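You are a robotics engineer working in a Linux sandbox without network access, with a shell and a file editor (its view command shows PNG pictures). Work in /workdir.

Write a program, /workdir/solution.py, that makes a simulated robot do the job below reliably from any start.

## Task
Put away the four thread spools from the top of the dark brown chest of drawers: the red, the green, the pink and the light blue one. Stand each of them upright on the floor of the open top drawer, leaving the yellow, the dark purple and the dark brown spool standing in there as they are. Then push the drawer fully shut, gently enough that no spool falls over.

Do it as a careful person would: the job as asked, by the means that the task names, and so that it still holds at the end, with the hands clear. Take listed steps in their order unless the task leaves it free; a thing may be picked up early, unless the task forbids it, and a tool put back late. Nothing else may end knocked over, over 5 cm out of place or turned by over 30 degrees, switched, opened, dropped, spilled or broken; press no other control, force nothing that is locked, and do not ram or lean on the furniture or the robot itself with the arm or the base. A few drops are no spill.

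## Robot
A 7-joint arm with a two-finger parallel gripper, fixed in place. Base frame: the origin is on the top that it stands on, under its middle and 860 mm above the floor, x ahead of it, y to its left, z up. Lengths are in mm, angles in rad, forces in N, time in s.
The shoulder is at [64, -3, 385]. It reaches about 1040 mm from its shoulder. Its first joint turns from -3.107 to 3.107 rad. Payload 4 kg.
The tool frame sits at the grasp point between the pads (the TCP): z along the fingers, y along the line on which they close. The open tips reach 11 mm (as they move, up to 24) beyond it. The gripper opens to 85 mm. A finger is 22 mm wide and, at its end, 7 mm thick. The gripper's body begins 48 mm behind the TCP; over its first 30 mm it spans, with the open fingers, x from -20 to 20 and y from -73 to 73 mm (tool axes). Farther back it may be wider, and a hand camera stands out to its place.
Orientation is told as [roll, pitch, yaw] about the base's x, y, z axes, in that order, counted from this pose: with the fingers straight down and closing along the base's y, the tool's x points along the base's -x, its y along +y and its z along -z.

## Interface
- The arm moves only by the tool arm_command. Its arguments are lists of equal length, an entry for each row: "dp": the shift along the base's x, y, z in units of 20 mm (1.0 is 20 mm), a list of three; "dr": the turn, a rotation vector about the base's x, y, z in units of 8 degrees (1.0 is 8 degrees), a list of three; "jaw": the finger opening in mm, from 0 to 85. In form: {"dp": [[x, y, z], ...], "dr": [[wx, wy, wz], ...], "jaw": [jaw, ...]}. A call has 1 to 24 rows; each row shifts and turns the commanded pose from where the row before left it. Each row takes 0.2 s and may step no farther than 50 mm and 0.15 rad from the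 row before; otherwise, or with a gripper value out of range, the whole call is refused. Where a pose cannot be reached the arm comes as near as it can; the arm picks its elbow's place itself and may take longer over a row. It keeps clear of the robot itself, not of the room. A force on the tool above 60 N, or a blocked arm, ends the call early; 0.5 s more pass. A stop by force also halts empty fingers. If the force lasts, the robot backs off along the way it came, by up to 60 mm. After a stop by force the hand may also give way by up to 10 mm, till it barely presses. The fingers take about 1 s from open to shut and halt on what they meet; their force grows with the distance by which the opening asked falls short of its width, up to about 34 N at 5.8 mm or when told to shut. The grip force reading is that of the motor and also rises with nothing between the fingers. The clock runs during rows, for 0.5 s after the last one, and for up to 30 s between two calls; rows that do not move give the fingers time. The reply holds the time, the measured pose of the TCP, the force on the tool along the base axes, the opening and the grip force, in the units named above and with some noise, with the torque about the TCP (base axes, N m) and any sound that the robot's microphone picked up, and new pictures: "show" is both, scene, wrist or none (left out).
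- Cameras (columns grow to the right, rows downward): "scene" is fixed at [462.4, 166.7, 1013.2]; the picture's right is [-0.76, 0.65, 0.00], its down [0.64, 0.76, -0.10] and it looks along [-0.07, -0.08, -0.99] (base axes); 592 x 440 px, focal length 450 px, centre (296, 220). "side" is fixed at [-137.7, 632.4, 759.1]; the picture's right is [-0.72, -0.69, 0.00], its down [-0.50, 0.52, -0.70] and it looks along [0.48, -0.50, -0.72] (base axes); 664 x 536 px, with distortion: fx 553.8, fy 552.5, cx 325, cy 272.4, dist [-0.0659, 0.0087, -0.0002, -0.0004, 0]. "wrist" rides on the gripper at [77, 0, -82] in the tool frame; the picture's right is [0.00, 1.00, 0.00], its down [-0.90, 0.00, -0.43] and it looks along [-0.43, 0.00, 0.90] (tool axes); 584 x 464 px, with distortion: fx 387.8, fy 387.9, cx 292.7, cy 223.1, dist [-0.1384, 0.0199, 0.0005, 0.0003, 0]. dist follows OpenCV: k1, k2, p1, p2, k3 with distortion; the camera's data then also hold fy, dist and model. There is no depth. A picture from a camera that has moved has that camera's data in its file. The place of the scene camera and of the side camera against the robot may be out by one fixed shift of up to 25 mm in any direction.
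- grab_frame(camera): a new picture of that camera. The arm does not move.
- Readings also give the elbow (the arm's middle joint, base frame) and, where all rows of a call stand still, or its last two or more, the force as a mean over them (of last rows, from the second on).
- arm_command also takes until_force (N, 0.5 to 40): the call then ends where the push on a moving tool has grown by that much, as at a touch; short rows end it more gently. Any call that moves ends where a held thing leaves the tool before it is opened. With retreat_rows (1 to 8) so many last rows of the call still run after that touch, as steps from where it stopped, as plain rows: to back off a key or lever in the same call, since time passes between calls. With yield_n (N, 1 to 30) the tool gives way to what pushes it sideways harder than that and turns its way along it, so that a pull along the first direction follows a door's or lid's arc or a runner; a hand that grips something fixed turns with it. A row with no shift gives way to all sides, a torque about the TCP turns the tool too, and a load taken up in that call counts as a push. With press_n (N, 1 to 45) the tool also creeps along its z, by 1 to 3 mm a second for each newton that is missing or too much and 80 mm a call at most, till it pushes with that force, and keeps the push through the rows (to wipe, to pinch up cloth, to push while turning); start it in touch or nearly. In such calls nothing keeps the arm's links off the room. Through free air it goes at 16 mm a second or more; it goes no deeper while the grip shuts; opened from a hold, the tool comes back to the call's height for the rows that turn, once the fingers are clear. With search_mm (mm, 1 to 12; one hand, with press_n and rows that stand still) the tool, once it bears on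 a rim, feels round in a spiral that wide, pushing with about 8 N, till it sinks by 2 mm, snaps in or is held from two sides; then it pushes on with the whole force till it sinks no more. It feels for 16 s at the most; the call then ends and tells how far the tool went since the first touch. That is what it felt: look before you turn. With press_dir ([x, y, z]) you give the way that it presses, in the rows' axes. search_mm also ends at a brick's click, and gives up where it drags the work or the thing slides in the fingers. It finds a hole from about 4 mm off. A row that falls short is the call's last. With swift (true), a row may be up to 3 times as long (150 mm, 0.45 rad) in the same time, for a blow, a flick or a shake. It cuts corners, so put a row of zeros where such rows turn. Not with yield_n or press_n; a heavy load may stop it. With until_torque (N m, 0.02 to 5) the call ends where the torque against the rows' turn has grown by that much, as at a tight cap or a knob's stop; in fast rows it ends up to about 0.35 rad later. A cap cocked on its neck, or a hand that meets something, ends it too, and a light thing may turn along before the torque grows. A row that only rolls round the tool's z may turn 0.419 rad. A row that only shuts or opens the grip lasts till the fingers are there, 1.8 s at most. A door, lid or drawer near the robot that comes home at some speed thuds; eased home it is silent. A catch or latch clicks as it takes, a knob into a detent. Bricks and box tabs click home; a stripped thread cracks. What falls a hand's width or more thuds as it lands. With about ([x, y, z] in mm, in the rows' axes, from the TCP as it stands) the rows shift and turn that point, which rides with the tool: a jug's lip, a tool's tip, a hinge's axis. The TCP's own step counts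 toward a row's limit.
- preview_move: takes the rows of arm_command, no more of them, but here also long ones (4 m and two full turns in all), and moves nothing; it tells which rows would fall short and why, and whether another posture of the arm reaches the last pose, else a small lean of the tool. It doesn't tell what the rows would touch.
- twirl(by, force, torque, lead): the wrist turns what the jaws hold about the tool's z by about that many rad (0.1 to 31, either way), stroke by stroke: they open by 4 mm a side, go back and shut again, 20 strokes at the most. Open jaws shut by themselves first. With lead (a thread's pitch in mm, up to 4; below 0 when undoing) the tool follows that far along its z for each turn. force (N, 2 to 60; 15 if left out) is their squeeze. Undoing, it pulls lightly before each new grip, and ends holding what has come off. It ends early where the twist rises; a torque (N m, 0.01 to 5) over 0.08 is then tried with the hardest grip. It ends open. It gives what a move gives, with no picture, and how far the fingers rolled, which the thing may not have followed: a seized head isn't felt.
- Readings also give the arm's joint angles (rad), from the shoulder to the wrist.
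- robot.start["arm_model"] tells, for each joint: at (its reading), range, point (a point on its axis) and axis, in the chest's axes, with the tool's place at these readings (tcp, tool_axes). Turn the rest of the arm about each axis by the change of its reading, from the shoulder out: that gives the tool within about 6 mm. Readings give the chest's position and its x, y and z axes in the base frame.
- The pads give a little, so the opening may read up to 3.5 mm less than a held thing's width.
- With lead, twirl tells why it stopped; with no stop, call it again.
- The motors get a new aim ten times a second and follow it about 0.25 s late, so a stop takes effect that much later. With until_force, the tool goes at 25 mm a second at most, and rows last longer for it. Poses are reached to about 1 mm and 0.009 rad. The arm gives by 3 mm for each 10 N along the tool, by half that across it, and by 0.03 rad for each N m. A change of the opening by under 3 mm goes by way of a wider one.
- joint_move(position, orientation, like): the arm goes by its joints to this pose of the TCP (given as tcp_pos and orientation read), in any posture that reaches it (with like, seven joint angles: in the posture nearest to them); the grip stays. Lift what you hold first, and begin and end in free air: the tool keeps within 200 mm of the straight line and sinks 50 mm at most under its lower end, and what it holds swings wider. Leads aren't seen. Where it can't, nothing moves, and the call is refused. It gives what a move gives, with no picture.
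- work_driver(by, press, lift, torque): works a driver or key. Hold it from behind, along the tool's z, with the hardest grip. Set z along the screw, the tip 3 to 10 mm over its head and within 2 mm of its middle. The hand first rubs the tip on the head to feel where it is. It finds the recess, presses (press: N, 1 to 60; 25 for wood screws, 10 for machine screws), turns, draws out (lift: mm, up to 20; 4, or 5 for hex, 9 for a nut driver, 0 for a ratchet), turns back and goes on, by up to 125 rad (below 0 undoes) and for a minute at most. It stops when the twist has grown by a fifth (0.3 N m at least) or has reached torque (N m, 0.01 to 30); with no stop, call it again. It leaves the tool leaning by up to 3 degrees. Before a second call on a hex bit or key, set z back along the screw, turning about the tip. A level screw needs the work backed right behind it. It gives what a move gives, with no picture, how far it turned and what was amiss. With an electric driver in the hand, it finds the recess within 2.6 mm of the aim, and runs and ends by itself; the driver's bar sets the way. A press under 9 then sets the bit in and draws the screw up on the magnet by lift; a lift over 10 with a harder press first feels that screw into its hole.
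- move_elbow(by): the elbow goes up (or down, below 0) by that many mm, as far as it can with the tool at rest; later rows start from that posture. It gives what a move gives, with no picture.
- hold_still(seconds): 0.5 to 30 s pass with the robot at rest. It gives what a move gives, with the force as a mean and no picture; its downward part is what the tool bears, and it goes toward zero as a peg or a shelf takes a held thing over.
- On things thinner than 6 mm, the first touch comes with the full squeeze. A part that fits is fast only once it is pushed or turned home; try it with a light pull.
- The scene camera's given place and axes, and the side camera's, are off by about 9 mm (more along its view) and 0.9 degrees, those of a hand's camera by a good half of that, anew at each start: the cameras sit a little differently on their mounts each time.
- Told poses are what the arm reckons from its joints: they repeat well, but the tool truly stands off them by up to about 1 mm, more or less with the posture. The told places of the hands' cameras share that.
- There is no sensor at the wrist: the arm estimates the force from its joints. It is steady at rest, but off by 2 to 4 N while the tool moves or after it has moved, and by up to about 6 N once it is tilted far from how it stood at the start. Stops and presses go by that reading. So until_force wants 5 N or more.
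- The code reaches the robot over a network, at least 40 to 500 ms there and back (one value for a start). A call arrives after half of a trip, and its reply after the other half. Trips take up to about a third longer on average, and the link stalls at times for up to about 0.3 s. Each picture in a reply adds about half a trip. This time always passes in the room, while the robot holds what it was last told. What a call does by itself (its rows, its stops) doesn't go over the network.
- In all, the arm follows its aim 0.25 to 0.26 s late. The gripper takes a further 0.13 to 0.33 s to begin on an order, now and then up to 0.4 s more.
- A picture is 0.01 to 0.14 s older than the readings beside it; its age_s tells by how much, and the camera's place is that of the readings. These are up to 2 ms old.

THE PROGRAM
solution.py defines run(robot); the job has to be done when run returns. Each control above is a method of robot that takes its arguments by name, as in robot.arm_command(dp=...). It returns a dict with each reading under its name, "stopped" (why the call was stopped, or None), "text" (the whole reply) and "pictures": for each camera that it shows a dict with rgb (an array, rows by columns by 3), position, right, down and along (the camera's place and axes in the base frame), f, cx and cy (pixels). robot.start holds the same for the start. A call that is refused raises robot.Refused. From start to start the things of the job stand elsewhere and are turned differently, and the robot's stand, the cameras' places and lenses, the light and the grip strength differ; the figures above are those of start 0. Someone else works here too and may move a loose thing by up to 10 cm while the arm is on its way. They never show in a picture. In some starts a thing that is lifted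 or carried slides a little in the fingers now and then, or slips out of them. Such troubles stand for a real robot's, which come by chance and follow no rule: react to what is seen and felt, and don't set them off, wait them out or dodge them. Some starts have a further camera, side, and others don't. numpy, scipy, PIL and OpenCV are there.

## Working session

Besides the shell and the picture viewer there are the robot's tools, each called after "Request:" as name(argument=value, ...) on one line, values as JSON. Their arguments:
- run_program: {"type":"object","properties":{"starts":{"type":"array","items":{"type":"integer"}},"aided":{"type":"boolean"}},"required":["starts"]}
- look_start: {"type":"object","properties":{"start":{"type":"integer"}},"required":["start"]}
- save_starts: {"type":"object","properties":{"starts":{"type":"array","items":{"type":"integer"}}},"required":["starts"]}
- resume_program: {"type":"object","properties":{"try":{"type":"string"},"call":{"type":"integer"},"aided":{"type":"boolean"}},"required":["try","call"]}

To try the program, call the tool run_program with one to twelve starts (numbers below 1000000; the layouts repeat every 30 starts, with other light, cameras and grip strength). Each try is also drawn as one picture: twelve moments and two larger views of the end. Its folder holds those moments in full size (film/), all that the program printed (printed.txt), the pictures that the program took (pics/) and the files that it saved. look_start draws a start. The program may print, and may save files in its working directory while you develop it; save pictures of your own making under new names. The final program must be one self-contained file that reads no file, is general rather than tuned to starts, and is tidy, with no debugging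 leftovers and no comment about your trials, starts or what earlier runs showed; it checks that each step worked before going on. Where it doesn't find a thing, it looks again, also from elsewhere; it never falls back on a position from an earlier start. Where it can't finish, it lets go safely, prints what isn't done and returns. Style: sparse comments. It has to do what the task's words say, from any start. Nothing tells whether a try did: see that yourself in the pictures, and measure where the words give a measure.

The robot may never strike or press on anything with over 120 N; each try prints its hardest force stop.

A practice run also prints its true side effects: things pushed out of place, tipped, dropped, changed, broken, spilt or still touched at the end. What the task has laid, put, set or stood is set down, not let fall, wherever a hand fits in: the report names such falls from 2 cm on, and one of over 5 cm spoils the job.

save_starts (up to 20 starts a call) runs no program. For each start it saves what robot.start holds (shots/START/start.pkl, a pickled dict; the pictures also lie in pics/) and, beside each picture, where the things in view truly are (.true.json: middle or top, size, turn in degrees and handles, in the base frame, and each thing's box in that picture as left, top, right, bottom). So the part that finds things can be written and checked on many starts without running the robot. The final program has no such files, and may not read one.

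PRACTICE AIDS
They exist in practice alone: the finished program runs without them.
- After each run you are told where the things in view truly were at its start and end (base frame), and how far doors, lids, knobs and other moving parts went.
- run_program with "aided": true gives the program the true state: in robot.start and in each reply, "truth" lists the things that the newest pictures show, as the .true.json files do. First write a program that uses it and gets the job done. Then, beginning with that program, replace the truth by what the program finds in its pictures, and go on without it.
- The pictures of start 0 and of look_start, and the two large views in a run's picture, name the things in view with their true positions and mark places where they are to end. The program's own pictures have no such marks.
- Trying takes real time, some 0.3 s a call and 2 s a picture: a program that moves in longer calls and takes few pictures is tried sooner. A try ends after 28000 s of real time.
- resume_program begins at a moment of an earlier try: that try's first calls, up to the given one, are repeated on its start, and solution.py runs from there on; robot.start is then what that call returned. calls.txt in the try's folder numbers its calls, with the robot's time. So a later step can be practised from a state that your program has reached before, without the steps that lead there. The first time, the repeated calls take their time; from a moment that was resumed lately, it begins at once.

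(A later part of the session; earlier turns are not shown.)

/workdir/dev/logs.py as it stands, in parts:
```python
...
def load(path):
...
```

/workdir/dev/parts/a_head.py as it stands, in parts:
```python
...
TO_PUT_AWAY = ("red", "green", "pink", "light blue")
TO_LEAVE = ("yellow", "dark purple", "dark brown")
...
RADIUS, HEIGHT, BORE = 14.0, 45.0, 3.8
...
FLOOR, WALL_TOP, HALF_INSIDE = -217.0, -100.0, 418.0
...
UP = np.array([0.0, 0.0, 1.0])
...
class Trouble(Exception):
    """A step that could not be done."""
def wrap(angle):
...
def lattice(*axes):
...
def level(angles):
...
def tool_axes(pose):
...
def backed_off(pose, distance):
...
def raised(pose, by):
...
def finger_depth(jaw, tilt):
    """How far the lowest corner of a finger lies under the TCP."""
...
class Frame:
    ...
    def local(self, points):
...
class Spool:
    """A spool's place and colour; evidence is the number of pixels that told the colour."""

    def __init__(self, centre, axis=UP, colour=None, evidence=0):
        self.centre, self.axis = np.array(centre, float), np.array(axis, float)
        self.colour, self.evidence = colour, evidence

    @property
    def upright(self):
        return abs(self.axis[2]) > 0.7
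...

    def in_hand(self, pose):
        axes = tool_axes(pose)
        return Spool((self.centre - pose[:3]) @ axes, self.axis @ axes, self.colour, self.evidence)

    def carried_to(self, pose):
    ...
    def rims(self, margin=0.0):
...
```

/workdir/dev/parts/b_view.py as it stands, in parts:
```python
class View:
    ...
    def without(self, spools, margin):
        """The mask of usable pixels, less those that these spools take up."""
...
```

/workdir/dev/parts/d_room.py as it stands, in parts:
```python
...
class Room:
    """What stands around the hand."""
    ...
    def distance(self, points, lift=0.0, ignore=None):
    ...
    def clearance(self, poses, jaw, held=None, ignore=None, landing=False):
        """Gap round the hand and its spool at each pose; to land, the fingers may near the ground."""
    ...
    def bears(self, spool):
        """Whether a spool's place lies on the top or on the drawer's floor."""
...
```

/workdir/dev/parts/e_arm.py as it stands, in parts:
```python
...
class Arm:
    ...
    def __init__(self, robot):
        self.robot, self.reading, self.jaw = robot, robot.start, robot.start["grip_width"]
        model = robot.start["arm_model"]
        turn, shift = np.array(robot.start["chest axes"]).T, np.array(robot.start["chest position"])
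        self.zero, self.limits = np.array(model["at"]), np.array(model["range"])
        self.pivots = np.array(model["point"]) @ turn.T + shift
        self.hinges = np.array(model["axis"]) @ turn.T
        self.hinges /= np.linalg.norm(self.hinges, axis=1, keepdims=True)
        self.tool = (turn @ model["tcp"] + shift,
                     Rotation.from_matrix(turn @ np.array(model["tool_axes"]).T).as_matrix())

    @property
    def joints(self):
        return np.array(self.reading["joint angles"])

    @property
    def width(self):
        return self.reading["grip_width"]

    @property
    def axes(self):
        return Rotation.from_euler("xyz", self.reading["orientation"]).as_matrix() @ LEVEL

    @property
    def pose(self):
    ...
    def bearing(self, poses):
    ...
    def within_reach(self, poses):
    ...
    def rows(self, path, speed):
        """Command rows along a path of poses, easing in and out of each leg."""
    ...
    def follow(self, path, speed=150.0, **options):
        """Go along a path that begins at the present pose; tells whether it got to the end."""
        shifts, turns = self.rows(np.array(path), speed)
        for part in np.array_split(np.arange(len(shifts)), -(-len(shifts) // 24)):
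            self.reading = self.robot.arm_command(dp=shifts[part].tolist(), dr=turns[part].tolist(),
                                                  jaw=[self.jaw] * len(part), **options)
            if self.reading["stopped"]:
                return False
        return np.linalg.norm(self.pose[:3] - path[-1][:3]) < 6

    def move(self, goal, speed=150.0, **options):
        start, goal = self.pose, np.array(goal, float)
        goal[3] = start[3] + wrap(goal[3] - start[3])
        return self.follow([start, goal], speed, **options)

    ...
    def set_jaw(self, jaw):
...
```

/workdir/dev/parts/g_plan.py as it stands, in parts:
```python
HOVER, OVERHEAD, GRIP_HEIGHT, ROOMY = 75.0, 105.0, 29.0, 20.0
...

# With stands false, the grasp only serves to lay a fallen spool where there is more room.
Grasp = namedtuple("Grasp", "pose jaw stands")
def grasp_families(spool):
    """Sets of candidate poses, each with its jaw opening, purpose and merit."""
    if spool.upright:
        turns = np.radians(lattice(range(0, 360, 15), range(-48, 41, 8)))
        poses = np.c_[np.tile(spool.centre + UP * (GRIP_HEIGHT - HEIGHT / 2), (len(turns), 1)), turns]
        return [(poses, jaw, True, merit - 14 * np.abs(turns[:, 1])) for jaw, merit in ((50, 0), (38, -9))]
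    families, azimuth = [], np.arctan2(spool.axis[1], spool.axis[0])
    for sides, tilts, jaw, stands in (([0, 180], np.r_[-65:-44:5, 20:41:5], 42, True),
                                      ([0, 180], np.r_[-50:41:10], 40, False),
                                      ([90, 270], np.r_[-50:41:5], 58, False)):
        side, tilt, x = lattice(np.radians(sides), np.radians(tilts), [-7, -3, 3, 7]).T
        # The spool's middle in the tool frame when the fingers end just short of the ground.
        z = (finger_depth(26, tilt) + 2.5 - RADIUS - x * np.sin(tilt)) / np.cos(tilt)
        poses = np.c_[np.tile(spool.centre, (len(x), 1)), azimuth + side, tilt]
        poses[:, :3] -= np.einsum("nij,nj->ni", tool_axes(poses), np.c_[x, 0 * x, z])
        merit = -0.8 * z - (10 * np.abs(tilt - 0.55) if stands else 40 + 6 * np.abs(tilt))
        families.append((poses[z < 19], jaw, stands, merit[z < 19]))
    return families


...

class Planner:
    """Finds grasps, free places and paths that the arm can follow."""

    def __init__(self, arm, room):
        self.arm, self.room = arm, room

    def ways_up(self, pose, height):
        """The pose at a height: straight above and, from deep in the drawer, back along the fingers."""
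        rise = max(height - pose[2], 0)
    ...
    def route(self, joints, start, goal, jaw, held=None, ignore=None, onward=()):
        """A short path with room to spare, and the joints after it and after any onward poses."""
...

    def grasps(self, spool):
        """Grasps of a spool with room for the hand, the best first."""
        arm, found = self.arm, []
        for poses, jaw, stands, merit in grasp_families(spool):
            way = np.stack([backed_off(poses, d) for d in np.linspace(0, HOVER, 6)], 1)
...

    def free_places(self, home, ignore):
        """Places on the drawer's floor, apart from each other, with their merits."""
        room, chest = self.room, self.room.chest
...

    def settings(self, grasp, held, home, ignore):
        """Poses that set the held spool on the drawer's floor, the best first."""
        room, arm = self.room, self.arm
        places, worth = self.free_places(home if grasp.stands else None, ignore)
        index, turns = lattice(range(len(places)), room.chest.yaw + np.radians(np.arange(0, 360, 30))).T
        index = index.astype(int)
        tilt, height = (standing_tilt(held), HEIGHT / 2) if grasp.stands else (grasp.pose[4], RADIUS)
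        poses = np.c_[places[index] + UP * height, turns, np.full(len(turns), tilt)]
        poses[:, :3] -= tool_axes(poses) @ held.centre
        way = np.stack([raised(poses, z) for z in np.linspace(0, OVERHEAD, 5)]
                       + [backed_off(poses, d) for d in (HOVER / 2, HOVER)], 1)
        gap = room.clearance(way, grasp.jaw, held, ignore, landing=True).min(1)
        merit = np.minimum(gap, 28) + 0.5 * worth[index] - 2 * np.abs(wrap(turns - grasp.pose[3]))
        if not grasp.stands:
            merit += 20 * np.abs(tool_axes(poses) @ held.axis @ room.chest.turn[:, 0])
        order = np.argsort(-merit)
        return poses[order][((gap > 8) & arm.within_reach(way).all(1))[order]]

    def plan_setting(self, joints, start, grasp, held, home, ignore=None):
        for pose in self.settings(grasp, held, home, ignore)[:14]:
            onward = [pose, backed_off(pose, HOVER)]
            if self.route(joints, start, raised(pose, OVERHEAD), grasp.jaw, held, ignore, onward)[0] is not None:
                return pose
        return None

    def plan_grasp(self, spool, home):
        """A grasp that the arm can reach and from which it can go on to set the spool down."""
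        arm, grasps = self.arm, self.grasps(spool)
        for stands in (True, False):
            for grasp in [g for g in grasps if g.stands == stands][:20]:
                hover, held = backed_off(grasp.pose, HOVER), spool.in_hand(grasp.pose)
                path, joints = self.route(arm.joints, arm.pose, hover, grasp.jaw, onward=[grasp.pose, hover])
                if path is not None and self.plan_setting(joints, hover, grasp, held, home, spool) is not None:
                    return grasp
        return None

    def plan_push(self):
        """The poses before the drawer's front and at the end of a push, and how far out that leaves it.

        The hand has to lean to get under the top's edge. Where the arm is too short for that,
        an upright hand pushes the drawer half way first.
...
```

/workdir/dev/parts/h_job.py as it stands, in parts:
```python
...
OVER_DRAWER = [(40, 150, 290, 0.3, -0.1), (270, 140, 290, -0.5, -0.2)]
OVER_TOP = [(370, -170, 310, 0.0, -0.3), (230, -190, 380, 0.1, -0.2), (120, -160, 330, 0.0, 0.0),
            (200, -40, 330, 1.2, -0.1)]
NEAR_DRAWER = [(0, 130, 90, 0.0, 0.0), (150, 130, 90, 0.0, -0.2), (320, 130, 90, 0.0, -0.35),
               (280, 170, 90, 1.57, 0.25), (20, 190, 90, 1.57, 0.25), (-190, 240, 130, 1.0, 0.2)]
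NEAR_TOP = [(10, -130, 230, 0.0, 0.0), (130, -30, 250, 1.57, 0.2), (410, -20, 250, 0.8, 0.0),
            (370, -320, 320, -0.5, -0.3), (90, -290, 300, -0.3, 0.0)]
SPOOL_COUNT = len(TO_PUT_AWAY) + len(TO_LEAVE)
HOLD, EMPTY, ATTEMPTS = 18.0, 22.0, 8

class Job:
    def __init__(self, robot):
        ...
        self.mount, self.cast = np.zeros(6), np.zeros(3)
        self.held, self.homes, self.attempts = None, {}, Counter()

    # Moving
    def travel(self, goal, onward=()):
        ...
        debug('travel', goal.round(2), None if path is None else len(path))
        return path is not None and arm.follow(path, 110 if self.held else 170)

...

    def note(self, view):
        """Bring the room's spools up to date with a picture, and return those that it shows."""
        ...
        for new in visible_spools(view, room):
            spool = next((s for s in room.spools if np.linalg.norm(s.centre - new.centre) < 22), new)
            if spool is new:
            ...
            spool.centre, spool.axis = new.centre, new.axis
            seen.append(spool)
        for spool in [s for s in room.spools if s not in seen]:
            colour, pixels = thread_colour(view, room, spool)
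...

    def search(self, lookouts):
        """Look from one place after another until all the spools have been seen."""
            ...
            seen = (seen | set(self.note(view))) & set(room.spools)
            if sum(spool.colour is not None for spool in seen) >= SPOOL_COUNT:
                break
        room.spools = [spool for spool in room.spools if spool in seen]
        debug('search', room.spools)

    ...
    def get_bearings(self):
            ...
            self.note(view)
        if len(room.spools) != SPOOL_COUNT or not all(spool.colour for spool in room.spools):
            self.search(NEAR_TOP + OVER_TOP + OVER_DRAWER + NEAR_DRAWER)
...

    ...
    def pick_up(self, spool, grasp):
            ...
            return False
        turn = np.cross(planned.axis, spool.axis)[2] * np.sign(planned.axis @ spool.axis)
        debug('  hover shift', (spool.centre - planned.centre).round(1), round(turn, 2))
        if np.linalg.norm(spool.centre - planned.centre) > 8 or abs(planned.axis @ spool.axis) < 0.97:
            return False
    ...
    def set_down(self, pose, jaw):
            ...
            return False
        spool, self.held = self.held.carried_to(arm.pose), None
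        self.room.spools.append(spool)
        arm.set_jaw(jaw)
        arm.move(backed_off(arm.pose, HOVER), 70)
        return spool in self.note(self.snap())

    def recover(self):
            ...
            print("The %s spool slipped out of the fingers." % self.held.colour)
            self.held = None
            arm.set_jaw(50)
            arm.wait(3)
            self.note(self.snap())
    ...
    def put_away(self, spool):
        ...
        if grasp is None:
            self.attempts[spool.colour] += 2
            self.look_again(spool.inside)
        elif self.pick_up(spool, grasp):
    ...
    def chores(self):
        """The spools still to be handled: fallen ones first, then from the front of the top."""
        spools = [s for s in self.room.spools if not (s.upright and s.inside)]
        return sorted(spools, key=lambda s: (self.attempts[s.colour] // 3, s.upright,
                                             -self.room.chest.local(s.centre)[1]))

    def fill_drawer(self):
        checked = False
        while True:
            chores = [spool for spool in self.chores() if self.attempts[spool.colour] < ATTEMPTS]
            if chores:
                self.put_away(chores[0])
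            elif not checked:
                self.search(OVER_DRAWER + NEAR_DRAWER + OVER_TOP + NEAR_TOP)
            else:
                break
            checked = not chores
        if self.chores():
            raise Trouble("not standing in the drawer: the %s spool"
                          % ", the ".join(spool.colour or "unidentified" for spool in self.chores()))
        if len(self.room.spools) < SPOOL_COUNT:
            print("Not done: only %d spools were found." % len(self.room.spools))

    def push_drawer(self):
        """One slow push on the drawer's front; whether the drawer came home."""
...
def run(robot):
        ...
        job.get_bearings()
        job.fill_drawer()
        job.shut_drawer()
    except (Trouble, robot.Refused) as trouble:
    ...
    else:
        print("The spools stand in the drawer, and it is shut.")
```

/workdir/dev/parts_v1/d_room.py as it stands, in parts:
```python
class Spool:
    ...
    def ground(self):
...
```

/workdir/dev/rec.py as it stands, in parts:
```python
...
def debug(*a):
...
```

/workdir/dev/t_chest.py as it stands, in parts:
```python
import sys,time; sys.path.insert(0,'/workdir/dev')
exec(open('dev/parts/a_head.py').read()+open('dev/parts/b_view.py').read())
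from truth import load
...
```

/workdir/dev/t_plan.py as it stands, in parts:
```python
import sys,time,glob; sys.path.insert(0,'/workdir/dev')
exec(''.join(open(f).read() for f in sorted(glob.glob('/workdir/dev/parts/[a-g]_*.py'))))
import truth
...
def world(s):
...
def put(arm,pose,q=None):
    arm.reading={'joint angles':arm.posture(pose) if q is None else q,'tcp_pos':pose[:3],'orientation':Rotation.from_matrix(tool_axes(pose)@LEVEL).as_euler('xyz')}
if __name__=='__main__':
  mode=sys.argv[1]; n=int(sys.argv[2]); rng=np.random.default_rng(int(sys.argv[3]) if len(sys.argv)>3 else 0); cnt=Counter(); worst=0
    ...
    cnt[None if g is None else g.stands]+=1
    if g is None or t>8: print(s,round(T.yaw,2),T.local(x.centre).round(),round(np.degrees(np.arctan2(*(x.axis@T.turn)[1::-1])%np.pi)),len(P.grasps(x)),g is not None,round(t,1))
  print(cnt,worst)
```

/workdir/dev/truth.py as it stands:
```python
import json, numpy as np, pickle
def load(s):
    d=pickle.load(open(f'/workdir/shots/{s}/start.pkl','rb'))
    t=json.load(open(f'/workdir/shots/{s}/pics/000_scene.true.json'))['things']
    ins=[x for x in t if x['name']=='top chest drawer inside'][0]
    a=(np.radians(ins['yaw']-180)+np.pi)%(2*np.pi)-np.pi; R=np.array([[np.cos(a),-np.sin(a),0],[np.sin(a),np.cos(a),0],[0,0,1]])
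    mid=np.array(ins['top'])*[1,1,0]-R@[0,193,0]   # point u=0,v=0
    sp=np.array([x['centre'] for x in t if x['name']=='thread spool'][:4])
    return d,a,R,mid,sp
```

```bash
cd /workdir && python3 - <<'E'
import pickle,glob
for f in sorted(glob.glob('runs/008*/log.pkl')):
    log=pickle.load(open(f,'rb'))
    for i,e in enumerate(log):
        n,kw,r=e[0],e[1],e[-1] if isinstance(e[-1],dict) else e[2]
        if 'thud' in r.get('text','') or 'left' in str(r.get('stopped')):
            print(f,i,n,len(kw.get('dp',[])),log[i-1][2].get('time'),log[i-1][2].get('tcp_pos')); print(r['text'][:900]); print()
E
cat runs/008_start17/printed.txt | tail -30; ls runs/008_start17
```

```text
runs/008_start1/log.pkl 30 arm_command 14 None None
time: 57.5
tcp_pos: [434.4, 234.3, -148.3]
orientation: [0.0, 0.0, 3.142]
wrist_force: [-1.0, -0.4, 0.2]
moment: [-0.1, -0.12, 0.08]
grip_width: 18.5
finger_force: 0.0
joint angles: [0.565, 1.356, 0.016, 1.688, -0.162, 0.098, -0.401]
elbow: [410.0, 215.8, 473.9]
joints allow a turn about the tool's z of: [3.665, -4.712]
chest position: [-0.1, -0.1, 384.9]
chest axes: [[1.0, 0.0, 0.0], [0.0, 1.0, 0.0], [0.0, 0.0, 1.0]]
stopped in row 1: the held thing left the tool; the commanded pose is now the measured one

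runs/008_start17/log.pkl 64 arm_command 20 104.8 [511.4, 227.2, 90.5]
time: 108.0
tcp_pos: [658.8, 237.8, 6.0]
orientation: [0.0, 0.004, -1.054]
wrist_force: [2.0, -0.6, -2.3]
moment: [0.06, 0.26, 0.1]
grip_width: 17.6
finger_force: 0.1
joint angles: [0.182, 1.321, -0.497, 0.981, 0.593, 0.963, 1.403]
elbow: [461.0, 67.0, 492.0]
joints allow a turn about the tool's z of: [5.236, -1.745]
chest position: [-0.2, -0.1, 384.8]
chest axes: [[1.0, 0.0, -0.0001], [0.0, 1.0, 0.0], [0.0001, 0.0, 1.0]]
heard: thud
stopped in row 13: the held thing left the tool; the commanded pose is now the measured one

runs/008_start20/log.pkl 45 arm_command 16 74.6 [345.9, 216.9, 65.3]
time: 78.4
tcp_pos: [293.0, 251.8, -137.4]
orientation: [-0.002, -0.286, -2.618]
wrist_force: [-2.3, 1.6, -0.2]
moment: [-0.32, -0.26, 0.14]
grip_width: 17.7
finger_force: 0.0
joint angles: [0.717, 1.361, -0.058, 1.731, -0.017, 0.328, -0.195]
elbow: [373.0, 266.9, 473.0]
joints allow a turn about the tool's z of: [3.84, -4.189]
chest position: [-0.0, -0.3, 384.8]
chest axes: [[1.0, 0.0, 0.0], [0.0, 1.0, 0.0], [0.0, 0.0, 1.0]]
heard: thud
stopped in row 16: the held thing left the tool; the commanded pose is now the measured one

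runs/008_start4/log.pkl 100 arm_command 11 183.8 [329.3, 119.5, -70.8]
time: 186.1
tcp_pos: [336.4, 118.1, -76.4]
orientation: [0.014, -0.344, -1.576]
wrist_force: [2.2, 2.4, 1.4]
moment: [-0.28, 0.36, -0.07]
grip_width: 28.8
finger_force: 0.0
joint angles: [0.855, 1.239, 0.222, 2.061, 0.545, 0.091, 0.262]
elbow: [325.8, 296.9, 519.9]
joints allow a turn about the tool's z of: [5.061, -3.491]
chest position: [0.1, -0.2, 384.7]
chest axes: [[1.0, -0.0001, 0.0], [0.0001, 1.0, 0.0], [0.0, 0.0, 1.0]]
stopped in row 9: the held thing left the tool; the commanded pose is now the measured one

travel [399.66 -76.35 104.     1.83   0.  ] 4
  hover shift [1.2 0.6 0. ]
  at grasp True True [-0.1 -0.5  0. ] [-0.31  0.12 -0.7   0.   -0.  ]
  width 28.0 38.4
travel [ 658.79  236.27 -153.4     2.09   -0.  ] 5
   [call 64 arm_command stopped: stopped in row 13: the held thing left the tool; the commanded pose is now the measured one]
  LOST time: 108.0
tcp_pos: [658.8, 237.8, 6.0]
orientation: [0.0, 0.004, -1.054]
wrist_force: [2.0, -0.6, -2.3]
moment: [0.06, 0.26, 0.1]
grip_width: 17.6
finger_force: 0.1
joint angles: [0.182, 1.321, -0.497, 0.981, 0.593, 0.963, 1.403]
elbow: [461.0, 67.0, 492.0]
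joints allow a turn about the tool's z o
Traceback (most recent call last):
  File "solution.py", line 951, in run
    try: _run(rec)
         ~~~~^^^^^
  File "solution.py", line 931, in run
    Job(robot).work()
    ~~~~~~~~~~~~~~~^^
  File "solution.py", line 919, in work
    self.set_down()
    ~~~~~~~~~~~~~^^
  File "solution.py", line 882, in set_down
    raise Trouble('lost')
<run_path>.Trouble: lost

cal.pkl
calls.txt
film
film.png
log.pkl
pics
printed.txt
solution.py
```

```bash
cd /workdir && python3 - <<'E'
import pickle,glob
for f,rng in (('runs/008_start4/log.pkl',range(95,105)),('runs/008_start1/log.pkl',range(24,34))):
    log=pickle.load(open(f,'rb'))
    for i in rng:
        n,kw,r=log[i]
        print(i,n,len(kw.get('dp',[])),kw.get('jaw',[None])[0],kw.get('until_force'),r.get('time'),r.get('tcp_pos'),r.get('grip_width'),r.get('finger_force'),str(r.get('stopped'))[:70])
    print()
E
tail -12 runs/008_start4/printed.txt; tail -5 runs/008_start1/printed.txt
```

```text
95 arm_command 12 30 25 172.5 [328.7, 287.6, -71.2] 30.1 0.1 None
96 arm_command 11 30 25 175.3 [328.8, 242.6, -71.0] 30.1 0.4 None
97 arm_command 11 30 25 178.1 [328.6, 197.4, -71.2] 30.1 0.7 None
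98 arm_command 11 30 25 180.9 [328.7, 151.8, -71.0] 30.4 1.2 None
99 arm_command 11 30 25 183.8 [329.3, 119.5, -70.8] 31.3 3.4 None
100 arm_command 11 30 25 186.1 [336.4, 118.1, -76.4] 28.8 0.0 stopped in row 9: the held thing left the tool; the commanded pose is 
101 grab_frame 0 None None None None None None None
102 arm_command 10 30 None 188.9 [335.8, 178.4, -76.3] 29.4 0.0 None
103 grab_frame 0 None None None None None None None
104 arm_command 7 30 None 191.1 [335.9, 177.7, 74.2] 29.4 0.1 None

24 grab_frame 0 None None None None None None None
25 arm_command 9 18.0 None 48.3 [746.5, 34.8, 104.0] 27.3 33.8 None
26 grab_frame 0 None None None None None None None
27 arm_command 16 18.0 None 52.5 [470.4, 209.9, 64.7] 27.3 34.1 None
28 arm_command 15 18.0 None 56.2 [434.4, 234.2, -148.3] 16.4 0.6 None
29 grab_frame 0 None None None None None None None
30 arm_command 14 18.0 6 57.5 [434.4, 234.3, -148.3] 18.5 0.0 stopped in row 1: the held thing left the tool; the commanded pose is 
31 grab_frame 0 None None None None None None None
32 arm_command 1 44.0 None 59.2 [434.3, 234.3, -148.5] 44.5 0.0 None
33 arm_command 8 44.0 None 61.5 [434.8, 234.3, -68.7] 44.5 0.1 None

  standing [('dark brown', array([ 180.,  251., -194.])), ('green', array([ 269.,  277., -194.])), ('dark purple', array([ 290.,  161., -194.])), ('light blue', array([ 343.,  233., -194.]))]
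travel [328.1  454.55 -72.     1.57   0.5 ] 4
  push [-19.5 311.5 -71.5] [2.2, 14.9, -4.9] None []
  push [-19.5 268.4 -71. ] [1.1, 13.4, -2.9] None []
  push [-19.7 223.3 -71.1] [1.5, 15.8, -0.4] None []
  push [-19.4 179.1 -71.2] [1.8, 14.3, -1.1] None []
  push [-19.3 134.1 -71. ] [0.3, 13.7, -1.5] None []
  push [-19.5  88.9 -71.2] [0.1, 16.9, 0.8] None []
  push [-19.4  43.3 -71. ] [-1.2, 15.4, 3.0] None []
  push [-18.8  11.  -70.8] [-5.9, 30.7, 7.0] None ['heard: click']
   [call 100 arm_command stopped: stopped in row 9: the held thing left the tool; the commanded pose is now the measured one]
  push [-11.7   9.6 -76.4] [2.2, 2.4, 1.4] stopped in row 9: the held thing left the tool; the commanded pose is now the measured one ['stopped in row 9: the held thing left the tool; the commanded pose is now the measured one']
  push [-19.2  88.8 -71.6] [-2.1, 17.3, 0.2] None []
  push [-19.   44.2 -71.7] [-1.3, 17.0, 4.2] None []
  push [-18.9  11.4 -71.1] [-5.4, 29.5, 7.9] None ['heard: click']
   [call 104 arm_command stopped: stopped in row 11: the arm was blocked (hand on something outside); the commanded pose is now the measured one]
  push [-13.4   9.6 -79.4] [1.1, 0.1, -0.6] stopped in row 11: the arm was blocked (hand on something outside); the commanded pose is now the measured one ['stops so far: 1', 'stopped in row 11: the arm was blocked (hand on something outside); the commanded pose is now the measured one']
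```

```bash
cd /workdir && cp -r dev/parts dev/parts_v2 && python3 - <<'E'
import re
def sub(path, old, new):
    s=open(path).read(); assert s.count(old)==1,(path,old,s.count(old)); open(path,'w').write(s.replace(old,new))
A,E_,G,H=['dev/parts/'+n for n in ('a_head.py','e_arm.py','g_plan.py','h_job.py')]
sub(A,'''    """A spool's place and colour; evidence is the number of pixels that told the colour."""''',
 '''    """A spool; its axis points to its top, and evidence counts the pixels that told its colour."""''')
# arm trail
sub(E_,'''        shifts, turns = self.rows(np.array(path), speed)
''','''        shifts, turns = self.rows(np.array(path), speed)
        self.trail = self.pose[:3] + 20 * np.cumsum(shifts, axis=0)
''')
sub(E_,'''    def move(self, goal''','''    def rows_back(self, count):
        """The present pose, put where the tool was that many rows earlier in its last move."""
        row = np.linalg.norm(self.trail - self.pose[:3], axis=1).argmin()
        return np.r_[self.trail[max(row - count, 0)], self.pose[3:]]

    def move(self, goal''')
sub(E_,'''        model = robot.start["arm_model"]
''','''        model, self.trail = robot.start["arm_model"], np.array([robot.start["tcp_pos"]])
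''')
# signed standing grasps
sub(G,'''    for sides, tilts, jaw, stands in (([0, 180], np.r_[-65:-44:5, 20:41:5], 42, True),
''','''    # To stand a spool up, the hand leans towards its top.
    for sides, tilts, jaw, stands in (([0], np.r_[20:41:5], 42, True),
                                      ([180], np.r_[-65:-44:5], 42, True),
''')
# job
sub(H,'''HOLD, EMPTY, ATTEMPTS = 18.0, 22.0, 8''','''HOLD, EMPTY, ATTEMPTS = 18.0, 22.0, 12''')
sub(H,'''        self.held, self.homes, self.attempts = None, {}, Counter()
''','''        self.held, self.homes, self.last_known = None, {}, {}
        self.attempts, self.awkward, self.fallen = Counter(), set(), set()
''')
sub(H,'110 if self.held else 170','80 if self.held else 170')
sub(H,'''    def note(self, view):''','''    def remember(self, spool):
        """Both ends look alike, but a spool topples away from where it stood or came down."""
        last = self.last_known.get(spool.colour, spool)
        if not spool.upright and (40 * last.axis + last.axis[2] * (spool.centre - last.centre)) @ spool.axis < 0:
            spool.axis = -spool.axis
        self.last_known[spool.colour] = Spool(spool.centre, spool.axis)

    def note(self, view):''')
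sub(H,'< 22), new)','< 26), new)')
sub(H,'''            seen.append(spool)
        for spool in''','''            self.remember(spool)
            seen.append(spool)
        view.free = view.without(seen, 2)
        for spool in''')
sub(H,'''            if sum(spool.colour is not None for spool in seen) >= SPOOL_COUNT:
                break
''','''            if {spool.colour for spool in seen} >= set(COLOURS):
                seen = {spool for spool in seen if spool.colour}
                break
''')
sub(H,'SPOOL_COUNT = len(TO_PUT_AWAY) + len(TO_LEAVE)\n','COLOURS = TO_PUT_AWAY + TO_LEAVE\n')
sub(H,'''        if len(room.spools) != SPOOL_COUNT or not all(spool.colour for spool in room.spools):''',
'''        if Counter(spool.colour for spool in room.spools) != Counter(COLOURS):''')
sub(H,'''        turn = np.cross(planned.axis, spool.axis)[2] * np.sign(planned.axis @ spool.axis)
''','''        turn = np.cross(planned.axis, spool.axis)[2]
''')
sub(H,'or abs(planned.axis @ spool.axis) < 0.97','or planned.axis @ spool.axis < 0.97')
sub(H,'''        self.room.spools.append(spool)
        arm.set_jaw(jaw)
''','''        self.room.spools.append(spool)
        self.last_known[spool.colour] = Spool(spool.centre, spool.axis)
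        self.fallen.discard(spool.colour)
        arm.set_jaw(jaw)
''')
sub(H,'''            self.held = None
            arm.set_jaw(50)
''','''            self.last_known[self.held.colour] = self.held.carried_to(arm.rows_back(3))
            debug('  lost near', self.last_known[self.held.colour])
            self.fallen.add(self.held.colour)
            self.held = None
            arm.set_jaw(50)
''')
sub(H,'''            self.attempts[spool.colour] += 2
''','''            self.attempts[spool.colour] += 3
            self.awkward.add(spool.colour)
            self.fallen.discard(spool.colour)
''')
sub(H,'''        """The spools still to be handled: fallen ones first, then from the front of the top."""
        spools = [s for s in self.room.spools if not (s.upright and s.inside)]
        return sorted(spools, key=lambda s: (self.attempts[s.colour] // 3, s.upright,
                                             -self.room.chest.local(s.centre)[1]))
''','''        """The spools still to be set down: fallen ones first, then from the front of the top."""
        spools = [s for s in self.room.spools if self.attempts[s.colour] < ATTEMPTS
                  and (s.colour in self.fallen or not (s.upright and s.inside))]
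        return sorted(spools, key=lambda s: (s.colour is None or s.colour in self.awkward, s.upright,
                                             -self.room.chest.local(s.centre)[1]))
''')
s=open(H).read()
a=s.index('    def fill_drawer'); b=s.index('    def push_drawer')
s=s[:a]+'''    def fill_drawer(self):
        """Put the spools away and check them; tells which were nowhere to be seen in the end."""
        checked = False
        while self.chores() or not checked:
            checked = not self.chores()
            if checked:
                self.search(OVER_DRAWER + NEAR_DRAWER + OVER_TOP + NEAR_TOP)
            else:
                self.put_away(self.chores()[0])
        left = [s.colour for s in self.room.spools if s.colour and not (s.upright and s.inside)]
        if left:
            raise Trouble("not standing in the drawer: the %s spool" % ", the ".join(left))
        return [colour for colour in COLOURS if all(s.colour != colour for s in self.room.spools)]

'''+s[b:]
s=s.replace('''        job.fill_drawer()
''','''        missing = job.fill_drawer()
''').replace('''        print("The spools stand in the drawer, and it is shut.")
''','''        if missing:
            print("Not done: the %s spool was not found. The drawer is shut." % ", the ".join(missing))
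        else:
            print("The spools stand in the drawer, and it is shut.")
''')
open(H,'w').write(s)
E
grep -n "SPOOL_COUNT" dev/parts/*.py; cat > dev/t_lie.py <<'E'
# chain: relocate until a standing grasp exists
import sys; sys.argv=[sys.argv[0]]+sys.argv[1:]
src=open('/workdir/dev/t_plan.py').read().split("if __name__")[0]; exec(src)
n=int(sys.argv[1]); rng=np.random.default_rng(int(sys.argv[2])); cnt=Counter(); mode=sys.argv[3] if len(sys.argv)>3 else 'in'
for k in range(n):
    s=int(rng.integers(30)); arm,room,sp=world(s); P=Planner(arm,room); T=room.chest
    while True:
        if mode=='top': x=Spool(sp[rng.integers(4)]*[1,1,0]+UP*14+level(np.array(rng.uniform(0,7)))*rng.uniform(0,120),level(np.array(rng.uniform(0,7))))
        else: x=Spool(T.world([rng.normal(100,130),rng.normal(95,70),FLOOR+14]),level(np.array(rng.uniform(0,7))))
        if room.bears(x) and room.distance(x.rims()+UP*0.5,lift=20).min()>0: break
    room.spools.append(x); steps=[]; t=time.time()
    for _ in range(4):
        put(arm,T.pose(60,110,380,0.3,0))
        steps.append((T.local(x.centre).round()[:2].astype(int).tolist(),round(np.degrees(np.arctan2(*(x.axis@T.turn)[1::-1])))))
        g=P.plan_grasp(x,None)
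        if g is None or g.stands: break
        hover=backed_off(g.pose,HOVER); _,q=P.route(arm.joints,arm.pose,hover,g.jaw,onward=[g.pose,hover]); held=x.in_hand(g.pose)
        p=P.plan_setting(q,hover,g,held,None,x); y=held.carried_to(p); x.centre,x.axis=y.centre,y.axis
    key='fail' if g is None else (len(steps) if g.stands else 'loop'); cnt[key]+=1
    if key not in (1,2): print(s,round(T.yaw,2),key,steps,round(time.time()-t,1),flush=True)
print(cnt)
E
nproc; for i in 1 2 3; do (timeout 550 python3 -u dev/t_lie.py 40 $i > /tmp/lie$i.txt 2>&1 &) ; done; timeout 550 python3 -u dev/t_lie.py 40 4 top; sleep 20; cat /tmp/lie?.txt
```

```text
2
27 0.0 fail [([436, -269], -93)] 0.1
4 0.0 fail [([393, -203], -151)] 0.0
0 0.0 loop [([75, -93], -8), ([85, 95], 0), ([85, 125], 0), ([85, 125], 0)] 4.5
3 0.0 loop [([31, -206], -44), ([85, 125], -30), ([85, 125], -30), ([85, 125], -30)] 2.5
1 0.0 fail [([400, -177], 135)] 0.2
16 0.0 loop [([373, -146], 25), ([85, 125], 0), ([85, 125], 0), ([85, 125], 0)] 3.9
17 0.0 loop [([448, -305], -57), ([85, 125], 0), ([85, 125], 0), ([85, 125], 0)] 4.6
8 0.0 loop [([255, -52], 0), ([85, 125], 0), ([85, 125], 0), ([85, 125], 0)] 4.7
22 0.79 loop [([343, -96], -45), ([85, 125], -30), ([85, 125], -30), ([85, 125], -30)] 3.2
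10 0.0 loop [([-70, -150], -106), ([85, 125], -30), ([85, 125], -30), ([85, 125], -30)] 2.7
1 0.0 loop [([29, -292], -4), ([85, 95], 0), ([85, 125], 0), ([85, 125], 0)] 5.1
19 0.79 loop [([236, 1], 68), ([85, 155], 0), ([85, 125], 0), ([85, 125], 0)] 5.5
2 0.79 loop [([-2, -233], -68), ([85, 125], 0), ([85, 125], 0), ([85, 125], 0)] 8.9
14 0.0 loop [([267, -20], 15), ([85, 125], 0), ([85, 125], 0), ([85, 125], 0)] 5.1
11 0.0 loop [([115, -79], -35), ([85, 125], -30), ([85, 125], -30), ([85, 125], -30)] 2.8
22 0.79 loop [([362, -129], -40), ([85, 95], 0), ([85, 125], 0), ([85, 125], 0)] 4.3
Counter({2: 13, 'loop': 13, 1: 11, 'fail': 3})
14 0.0 loop [([207, 118], 20), ([85, 125], 0), ([85, 125], 0), ([85, 125], 0)] 3.8
15 0.0 loop [([218, 126], -28), ([85, 125], -30), ([85, 125], -30), ([85, 125], -30)] 2.4
12 0.0 loop [([171, 43], -44), ([85, 95], -30), ([85, 125], -30), ([85, 125], -30)] 2.3
1 0.0 loop [([268, 165], 26), ([85, 125], 0), ([85, 125], 0), ([85, 125], 0)] 3.7
21 0.0 3 [([51, 238], 8), ([85, 65], 180), ([85, 95], -180)] 4.1
11 0.0 3 [([114, 9], -122), ([25, 125], 180), ([85, 125], -180)] 9.3
1 0.0 3 [([91, 29], -156), ([85, 65], 180), ([85, 95], -180)] 4.4
18 0.0 loop [([107, 114], -71), ([85, 125], -30), ([85, 125], -30), ([85, 125], -30)] 2.6
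8 0.0 loop [([-44, 109], 86), ([85, 125], 0), ([85, 125], 0), ([85, 125], 0)] 4.1
17 0.0 loop [([133, 158], 9), ([85, 125], 0), ([85, 125], 0), ([85, 125], 0)] 5.1
8 0.0 loop [([125, -19], -27), ([25, 95], -60), ([85, 125], -30), ([85, 125], -30)] 2.9
7 0.0 loop [([100, 126], -83), ([85, 125], -30), ([85, 125], -30), ([85, 125], -30)] 2.9
22 0.79 loop [([133, 88], 60), ([85, 125], 0), ([85, 125], 0), ([85, 125], 0)] 5.1
5 0.79 fail [([237, -63], -151)] 0.0
11 0.0 loop [([212, 86], -35), ([85, 125], 0), ([85, 125], 0), ([85, 125], 0)] 4.3
26 0.79 loop [([75, 155], 7), ([85, 125], 0), ([85, 125], 0), ([85, 125], 0)] 3.6
7 0.0 loop [([102, 45], -93), ([55, 125], -180), ([85, 125], -180), ([85, 125], -180)] 6.1
26 0.79 3 [([137, 56], -179), ([85, 95], 180), ([85, 125], -180)] 7.0
28 0.0 loop [([87, 133], -86), ([85, 125], -30), ([85, 125], -30), ([85, 125], -30)] 2.4
15 0.0 fail [([-125, -10], 81)] 3.3
26 0.79 loop [([-47, 65], -47), ([85, 95], 0), ([85, 125], 0), ([85, 125], 0)] 4.1
13 0.0 loop [([1, 19], -82), ([85, 125], 0), ([85, 125], 0), ([85, 125], 0)] 4.0
18 0.0 loop [([226, 79], 87), ([85, 125], 0), ([85, 125], 0), ([85, 125], 0)] 4.1
7 0.0 loop [([247, 167], -177), ([85, 125], -180), ([85, 125], -180), ([85, 125], -180)] 9.0
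3 0.0 3 [([120, 180], 154), ([85, 155], 150), ([85, 125], 180)] 4.4
28 0.0 loop [([154, 76], 12), ([55, 125], 0), ([85, 125], 0), ([85, 125], 0)] 8.9
7 0.0 3 [([86, 42], 4), ([85, 65], 0), ([85, 95], 0)] 9.2
13 0.0 fail [([-9, 79], 3)] 19.5
4 0.0 loop [([-104, 77], 5), ([85, 65], 0), ([85, 95], 0), ([85, 125], 0)] 6.7
13 0.0 loop [([41, 226], 74), ([85, 125], 0), ([85, 125], 0), ([85, 125], 0)] 3.0
24 0.0 fail [([-232, 124], -127)] 5.3
2 0.79 loop [([41, 80], 147), ([85, 125], 150), ([85, 125], 150), ([85, 125], 150)] 10.3
7 0.0 loop [([54, 75], -125), ([85, 125], 180), ([85, 125], -180), ([85, 125], -180)] 8.6
9 0.79 loop [([225, 81], -44), ([85, 125], 0), ([85, 125], 0), ([85, 125], 0)] 3.9
19 0.79 loop [([301, 133], 81), ([85, 125], 0), ([85, 125], 0), ([85, 125], 0)] 4.0
8 0.0 3 [([-25, -22], -96), ([-5, 125], -180), ([85, 125], -180)] 4.9
20 0.0 3 [([108, 28], 9), ([85, 65], 0), ([85, 95], 0)] 8.5
14 0.0 loop [([-19, 145], 27), ([85, 125], 0), ([85, 125], 0), ([85, 125], 0)] 5.0
6 0.0 loop [([-181, 60], -43), ([85, 95], -30), ([85, 125], -30), ([85, 125], -30)] 2.8
1 0.0 loop [([-36, 193], 51), ([85, 125], 0), ([85, 125], 0), ([85, 125], 0)] 4.7
8 0.0 3 [([198, 175], -141), ([-35, 140], 180), ([85, 125], 180)] 4.8
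28 0.0 3 [([-4, 39], 148), ([85, 65], -180), ([85, 95], -180)] 7.3
21 0.0 fail [([-90, 53], -92)] 2.1
1 0.0 4 [([175, 8], -161), ([85, 65], -150), ([85, 125], -150), ([85, 125], -180)] 2.7
11 0.0 loop [([295, 200], 37), ([85, 125], 0), ([85, 125], 0), ([85, 125], 0)] 3.0
8 0.0 loop [([21, 132], -62), ([85, 125], -30), ([85, 125], -30), ([85, 125], -30)] 2.0
```

```bash
cd /workdir && cat > dev/t_map.py <<'E'
import sys
src=open('/workdir/dev/t_plan.py').read().split("if __name__")[0]; exec(src)
for s in map(int,sys.argv[1:]):
    arm,room,sp=world(s); P=Planner(arm,room); T=room.chest
    print('layout',s,round(T.yaw,2),T.local([0,0,0]).round())
    for place in ([85,125],[85,170],[320,125]):
        row=[]
        for d in range(0,360,45):
            x=Spool(T.world(place+[FLOOR+14]),T.turn@level(np.radians(np.array(float(d))))); room.spools.append(x)
            gs=[g for g in P.grasps(x) if g.stands]; st='-' if not gs else 'R'
            for g in gs[:20]:
                hover,held=backed_off(g.pose,HOVER),x.in_hand(g.pose)
                path,q=P.route(arm.joints,arm.pose,hover,g.jaw,onward=[g.pose,hover])
                if path is not None:
                    st='S' if len(P.settings(g,held,None,x)) else 'N'
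                    if P.plan_setting(q,hover,g,held,None,x) is not None: st='ok%+d'%np.degrees(g.pose[4]).round(); break
            row.append('%d:%s(%d)'%(d,st,len(gs))); room.spools.remove(x)
        print(' ',place,' '.join(row),flush=True)
E
(timeout 550 python3 -u dev/t_map.py 0 7 > /tmp/m1.txt 2>&1 &); timeout 550 python3 -u dev/t_map.py 2 8; sleep 5; cat /tmp/m1.txt; python3 - <<'E'
import sys; sys.path.insert(0,'/workdir/dev')
src=open('/workdir/dev/t_plan.py').read().split("if __name__")[0]; exec(src)
for s in range(30):
    arm,room,sp=world(s); T=room.chest
    print(s,round(T.yaw,2),T.local([0,0,0]).round()[:2],[T.local(p).round()[:2].astype(int).tolist() for p in sp[:4]])
print(arm.limits)
E
```

```text
layout 2 0.79 [-350. -110.    0.]
  [85, 125] 0:N(5) 45:N(2) 90:-(0) 135:N(2) 180:ok+35(9) 225:-(0) 270:-(0) 315:-(0)
  [85, 170] 0:N(7) 45:-(0) 90:-(0) 135:-(0) 180:ok+35(13) 225:N(7) 270:R(2) 315:N(7)
  [320, 125] 0:-(0) 45:-(0) 90:-(0) 135:N(2) 180:N(5) 225:-(0) 270:-(0) 315:-(0)
layout 8 0.0 [-350. -110.    0.]
  [85, 125] 0:N(5) 45:N(2) 90:-(0) 135:N(2) 180:ok+35(8) 225:-(0) 270:-(0) 315:-(0)
  [85, 170] 0:ok+30(8) 45:-(0) 90:-(0) 135:-(0) 180:ok+35(10) 225:ok+30(7) 270:R(2) 315:ok+30(7)
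  [320, 125] 0:-(0) 45:-(0) 90:-(0) 135:N(2) 180:N(5) 225:-(0) 270:-(0) 315:-(0)
layout 0 0.0 [-350. -110.    0.]
  [85, 125] 0:N(5) 45:N(2) 90:-(0) 135:N(2) 180:ok+35(8) 225:-(0) 270:-(0) 315:-(0)
  [85, 170] 0:ok+30(8) 45:-(0) 90:-(0) 135:-(0) 180:ok+35(10) 225:ok+30(7) 270:R(2) 315:ok+30(7)
  [320, 125] 0:-(0) 45:-(0) 90:-(0) 135:N(2) 180:N(5) 225:-(0) 270:-(0) 315:-(0)
layout 7 0.0 [-300. -110.    0.]
  [85, 125] 0:ok+25(5) 45:N(2) 90:-(0) 135:N(2) 180:S(6) 225:-(0) 270:-(0) 315:-(0)
  [85, 170] 0:ok+25(9) 45:-(0) 90:-(0) 135:-(0) 180:ok+35(9) 225:ok+25(7) 270:R(2) 315:ok+25(7)
  [320, 125] 0:-(0) 45:-(0) 90:-(0) 135:N(2) 180:ok+25(5) 225:-(0) 270:-(0) 315:-(0)
0 0.0 [-350. -110.] [[65, -11], [335, -28], [156, -95], [41, -125]]
1 0.0 [-350. -110.] [[40, -151], [397, -73], [451, -208], [-24, -238]]
2 0.79 [-350. -110.] [[198, -44], [62, -149], [249, -99], [-21, -227]]
3 0.0 [-350. -110.] [[61, -89], [370, -67], [421, -202], [32, -215]]
4 0.0 [-350. -110.] [[202, -44], [414, -220], [349, -62], [148, -75]]
5 0.79 [-350. -110.] [[68, -159], [-79, -87], [444, -82], [14, -77]]
6 0.0 [-350. -110.] [[-11, -67], [92, -221], [111, -98], [-18, -19]]
7 0.0 [-300. -110.] [[171, -31], [65, -98], [378, -56], [224, -16]]
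8 0.0 [-350. -110.] [[400, -196], [462, -23], [443, -109], [280, -107]]
9 0.79 [-350. -110.] [[23, -156], [268, -63], [57, -215], [-30, -96]]
10 0.0 [-350. -110.] [[342, -104], [223, -31], [361, -47], [-108, -131]]
11 0.0 [-350. -110.] [[33, -56], [116, -56], [429, -287], [180, -32]]
12 0.0 [-350. -110.] [[15, -281], [137, -17], [190, -78], [-60, -208]]
13 0.0 [-350. -110.] [[7, -21], [421, -159], [407, -50], [51, -228]]
14 0.0 [-350. -110.] [[392, -139], [282, -26], [422, -76], [319, -94]]
15 0.0 [-300. -110.] [[47, -78], [404, -72], [413, -178], [296, -54]]
16 0.0 [-350. -110.] [[-1, -42], [79, -162], [423, -91], [169, -93]]
17 0.0 [-350. -110.] [[341, -57], [339, -109], [442, -267], [52, -186]]
18 0.0 [-350. -110.] [[128, -47], [5, -194], [461, -165], [16, -281]]
19 0.79 [-350. -110.] [[231, -43], [184, -99], [406, -193], [-86, -79]]
20 0.0 [-300. -110.] [[107, -27], [432, -280], [462, -174], [317, -104]]
21 0.0 [-350. -110.] [[-95, -17], [40, -157], [420, -125], [-86, -200]]
22 0.79 [-301. -110.] [[-49, -30], [404, -181], [354, -103], [81, -151]]
23 0.0 [-350. -110.] [[114, -91], [246, -87], [433, -21], [293, -13]]
24 0.0 [-350. -110.] [[46, -117], [357, -35], [415, -111], [93, -52]]
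25 0.0 [-350. -110.] [[4, -101], [31, -199], [56, -26], [-62, -66]]
26 0.79 [-350. -110.] [[51, -111], [208, -49], [378, -53], [11, -56]]
27 0.0 [-350. -110.] [[20, -133], [411, -159], [128, -86], [-40, -63]]
28 0.0 [-350. -110.] [[-14, -213], [415, -22], [226, -105], [-18, -151]]
29 -0.79 [-350. -110.] [[40, -32], [-5, -119], [427, -78], [-40, -170]]
[[-3.05433  3.05433]
 [-2.19911  2.19911]
 [-3.05433  3.05433]
 [ 0.03491  2.53073]
 [-3.05433  3.05433]
 [-2.04204  2.04204]
 [-3.05433  3.05433]]
```

```bash
cd /workdir && python3 - <<'E'
def sub(path, old, new):
    s=open(path).read(); assert s.count(old)==1,(path,old,s.count(old)); open(path,'w').write(s.replace(old,new))
A,E_,G,H=['dev/parts/'+n for n in ('a_head.py','e_arm.py','g_plan.py','h_job.py')]
sub(A,'''    def in_hand(self, pose):''','''    @property
    def foot(self):
        """How far its lowest point lies under its middle."""
        return HEIGHT / 2 * abs(self.axis[2]) + RADIUS * np.hypot(*self.axis[:2])

    def in_hand(self, pose):''')
s=open(G).read()
a=s.index('# With stands false'); b=s.index('class Planner')
s=s[:a]+'''# A spool that is let go on its rim rights itself from up to 32 degrees off upright.
STAND_UP = np.radians(73)

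# The hand tilts by swing before it sets the spool down. With stands false, the grasp
# only serves to lay a fallen spool where it can be stood up.
Grasp = namedtuple("Grasp", "pose jaw swing stands")


def grasp_families(spool):
    """Sets of candidate grasps, each with their merits."""
    if spool.upright:
        turns = np.radians(lattice(range(0, 360, 15), range(-48, 41, 8)))
        poses = np.c_[np.tile(spool.centre + UP * (GRIP_HEIGHT - HEIGHT / 2), (len(turns), 1)), turns]
        return [(Grasp(poses, jaw, 0.0, True), merit - 14 * np.abs(turns[:, 1]))
                for jaw, merit in ((50, 0), (38, -9))]
    families, azimuth = [], np.arctan2(spool.axis[1], spool.axis[0])
    # To stand a spool up, the hand leans towards its top.
    for sides, tilts, jaw, swing in (([0], np.r_[10:41:5], 42, -STAND_UP),
                                     ([180], np.r_[-65:-29:5], 42, STAND_UP),
                                     ([0, 180], np.r_[-50:41:10], 40, 0.0),
                                     ([90, 270], np.r_[-50:41:5], 58, 0.0)):
        side, tilt, x = lattice(np.radians(sides), np.radians(tilts), [-7, -3, 3, 7]).T
        # The spool's middle in the tool frame when the fingers end just short of the ground.
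        z = (finger_depth(26, tilt) + 2.5 - RADIUS - x * np.sin(tilt)) / np.cos(tilt)
        poses = np.c_[np.tile(spool.centre, (len(x), 1)), azimuth + side, tilt]
        poses[:, :3] -= np.einsum("nij,nj->ni", tool_axes(poses), np.c_[x, 0 * x, z])
        merit = -0.8 * z - (10 * np.abs(tilt + swing / 2) if swing else 6 * np.abs(tilt))
        families.append((Grasp(poses[z < 19], jaw, swing, bool(swing)), merit[z < 19]))
    return families


def landing_height(held, tilt):
    """How high the TCP is when the spool in a hand of that tilt meets the ground."""
    spool = held.carried_to(np.r_[0, 0, 0, 0, tilt])
    return spool.foot - spool.centre[2]


'''+s[b:]
a=s.index('    def grasps(self'); b=s.index('    def free_places')
s=s[:a]+'''    def grasps(self, spool, stands):
        """Grasps of a spool with room for the hand, the best first."""
        arm, found = self.arm, []
        for family, merit in grasp_families(spool):
            if family.stands != stands:
                continue
            way = np.stack([backed_off(family.pose, d) for d in np.linspace(0, HOVER, 6)], 1)
            gap = self.room.clearance(way, family.jaw, ignore=spool, landing=True).min(1)
            merit = merit + np.minimum(gap, 26) - 1.5 * np.abs(wrap(way[:, 0, 3] - arm.bearing(way[:, 0])))
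            for i in np.flatnonzero((gap > 2.5) & arm.within_reach(way).all(1)):
                pose = family.pose[i]
                tilt = pose[4] + family.swing
                if landing_height(spool.in_hand(pose), tilt) > finger_depth(26, tilt) + 2:
                    found.append((merit[i], family._replace(pose=pose)))
        return [grasp for _, grasp in sorted(found, key=lambda entry: -entry[0])]

'''+s[b:]
a=s.index('    def settings(self'); b=s.index('    def plan_push')
s=s[:a]+'''    def settings(self, grasp, held, home, ignore):
        """Poses that set the held spool on the drawer's floor, the best first."""
        room, arm, tilt = self.room, self.arm, grasp.pose[4] + grasp.swing
        places, worth = self.free_places(home if grasp.stands else None, ignore)
        index, turns = lattice(range(len(places)), room.chest.yaw + np.radians(np.arange(0, 360, 30))).T
        index = index.astype(int)
        poses = np.c_[places[index], turns, np.full(len(turns), tilt)]
        poses[:, :2] -= (tool_axes(poses) @ held.centre)[:, :2]
        poses[:, 2] += landing_height(held, tilt)
        way = np.stack([raised(poses, z) for z in np.linspace(0, OVERHEAD, 5)]
                       + [backed_off(poses, d) for d in (HOVER / 2, HOVER)], 1)
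        gap = room.clearance(way, grasp.jaw, held, ignore, landing=True).min(1)
        merit = np.minimum(gap, 28) + 0.5 * worth[index] - 2 * np.abs(wrap(turns - grasp.pose[3]))
        order = np.argsort(-merit)
        poses = poses[order][((gap > 8) & arm.within_reach(way).all(1))[order]]
        return poses if grasp.stands else self.for_standing_up(poses[:150], held, ignore)

    def for_standing_up(self, poses, held, ignore):
        """Those of the poses that lay a spool where it is easy to stand up, the best first."""
        room = Room(self.room.chest, self.room.out, self.room.kettle)
        room.spools = [spool for spool in self.room.spools if spool is not ignore]
        choices = np.array([len(Planner(self.arm, room).grasps(held.carried_to(pose), True)) for pose in poses])
        order = np.argsort(-choices, kind="stable")
        return poses[order[choices[order] > 0]]

    def plan_setting(self, joints, start, grasp, held, home, ignore=None):
        for pose in self.settings(grasp, held, home, ignore)[:14]:
            onward = [pose, backed_off(pose, HOVER)]
            if self.route(joints, start, raised(pose, OVERHEAD), grasp.jaw, held, ignore, onward)[0] is not None:
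                return pose
        return None

    def plan_grasp(self, spool, home):
        """A grasp that the arm can reach and from which it can go on to set the spool down."""
        arm = self.arm
        for grasp in self.grasps(spool, True)[:20] + self.grasps(spool, False)[:20]:
            hover, held = backed_off(grasp.pose, HOVER), spool.in_hand(grasp.pose)
            path, joints = self.route(arm.joints, arm.pose, hover, grasp.jaw, onward=[grasp.pose, hover])
            if path is not None and self.plan_setting(joints, hover, grasp, held, home, spool) is not None:
                return grasp
        return None

'''+s[b:]
open(G,'w').write(s)
sub(H,'''        spool, self.held = self.held.carried_to(arm.pose), None
''','''        spool, self.held = self.held.carried_to(arm.pose), None
        if spool.upright:
            spool.axis = UP
''')
E
sed -i 's/gs=\[g for g in P.grasps(x) if g.stands\]/gs=P.grasps(x,True)/' dev/t_map.py; sed -i 's/len(P.grasps(x))/len(P.grasps(x,True)+P.grasps(x,False))/' dev/t_plan.py
(timeout 550 python3 -u dev/t_map.py 0 7 > /tmp/m1.txt 2>&1 &); timeout 550 python3 -u dev/t_map.py 2 29; sleep 5; cat /tmp/m1.txt
```

```text
layout 2 0.79 [-350. -110.    0.]
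  [85, 125] 0:ok-30(18) 45:ok+15(13) 90:N(2) 135:ok+15(16) 180:ok+35(29) 225:ok-30(5) 270:-(0) 315:ok-30(5)
  [85, 170] 0:ok+25(21) 45:-(0) 90:-(0) 135:-(0) 180:ok+35(37) 225:ok-30(24) 270:ok-30(13) 315:ok-30(24)
  [320, 125] 0:-(0) 45:-(0) 90:-(0) 135:ok-30(15) 180:ok-30(22) 225:ok-30(5) 270:-(0) 315:-(0)
layout 29 -0.79 [-350. -110.    0.]
  [85, 125] 0:ok+15(20) 45:ok+15(16) 90:ok+10(2) 135:ok-30(16) 180:ok-35(39) 225:ok+10(5) 270:-(0) 315:ok+10(5)
  [85, 170] 0:ok+25(25) 45:-(0) 90:-(0) 135:-(0) 180:ok-35(39) 225:ok-30(24) 270:ok+15(13) 315:ok-30(24)
  [320, 125] 0:-(0) 45:-(0) 90:-(0) 135:ok-30(16) 180:ok-30(22) 225:ok-30(5) 270:-(0) 315:-(0)
layout 0 0.0 [-350. -110.    0.]
  [85, 125] 0:ok+15(21) 45:ok+15(16) 90:N(2) 135:ok-30(16) 180:ok-30(25) 225:ok-30(5) 270:-(0) 315:ok-30(5)
  [85, 170] 0:ok+25(25) 45:-(0) 90:-(0) 135:-(0) 180:ok-35(32) 225:ok-30(24) 270:ok+15(13) 315:ok-30(24)
  [320, 125] 0:-(0) 45:-(0) 90:-(0) 135:ok-30(16) 180:ok-30(22) 225:ok-30(5) 270:-(0) 315:-(0)
layout 7 0.0 [-300. -110.    0.]
  [85, 125] 0:ok+15(22) 45:ok+15(16) 90:ok+10(2) 135:ok-30(16) 180:ok+25(19) 225:ok+10(5) 270:-(0) 315:ok+10(5)
  [85, 170] 0:ok+25(29) 45:-(0) 90:-(0) 135:-(0) 180:ok-30(27) 225:ok-30(24) 270:ok+15(13) 315:ok-30(24)
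  [320, 125] 0:-(0) 45:ok+10(1) 90:ok+10(2) 135:ok-30(16) 180:ok-30(22) 225:ok+10(5) 270:-(0) 315:ok+10(1)
```

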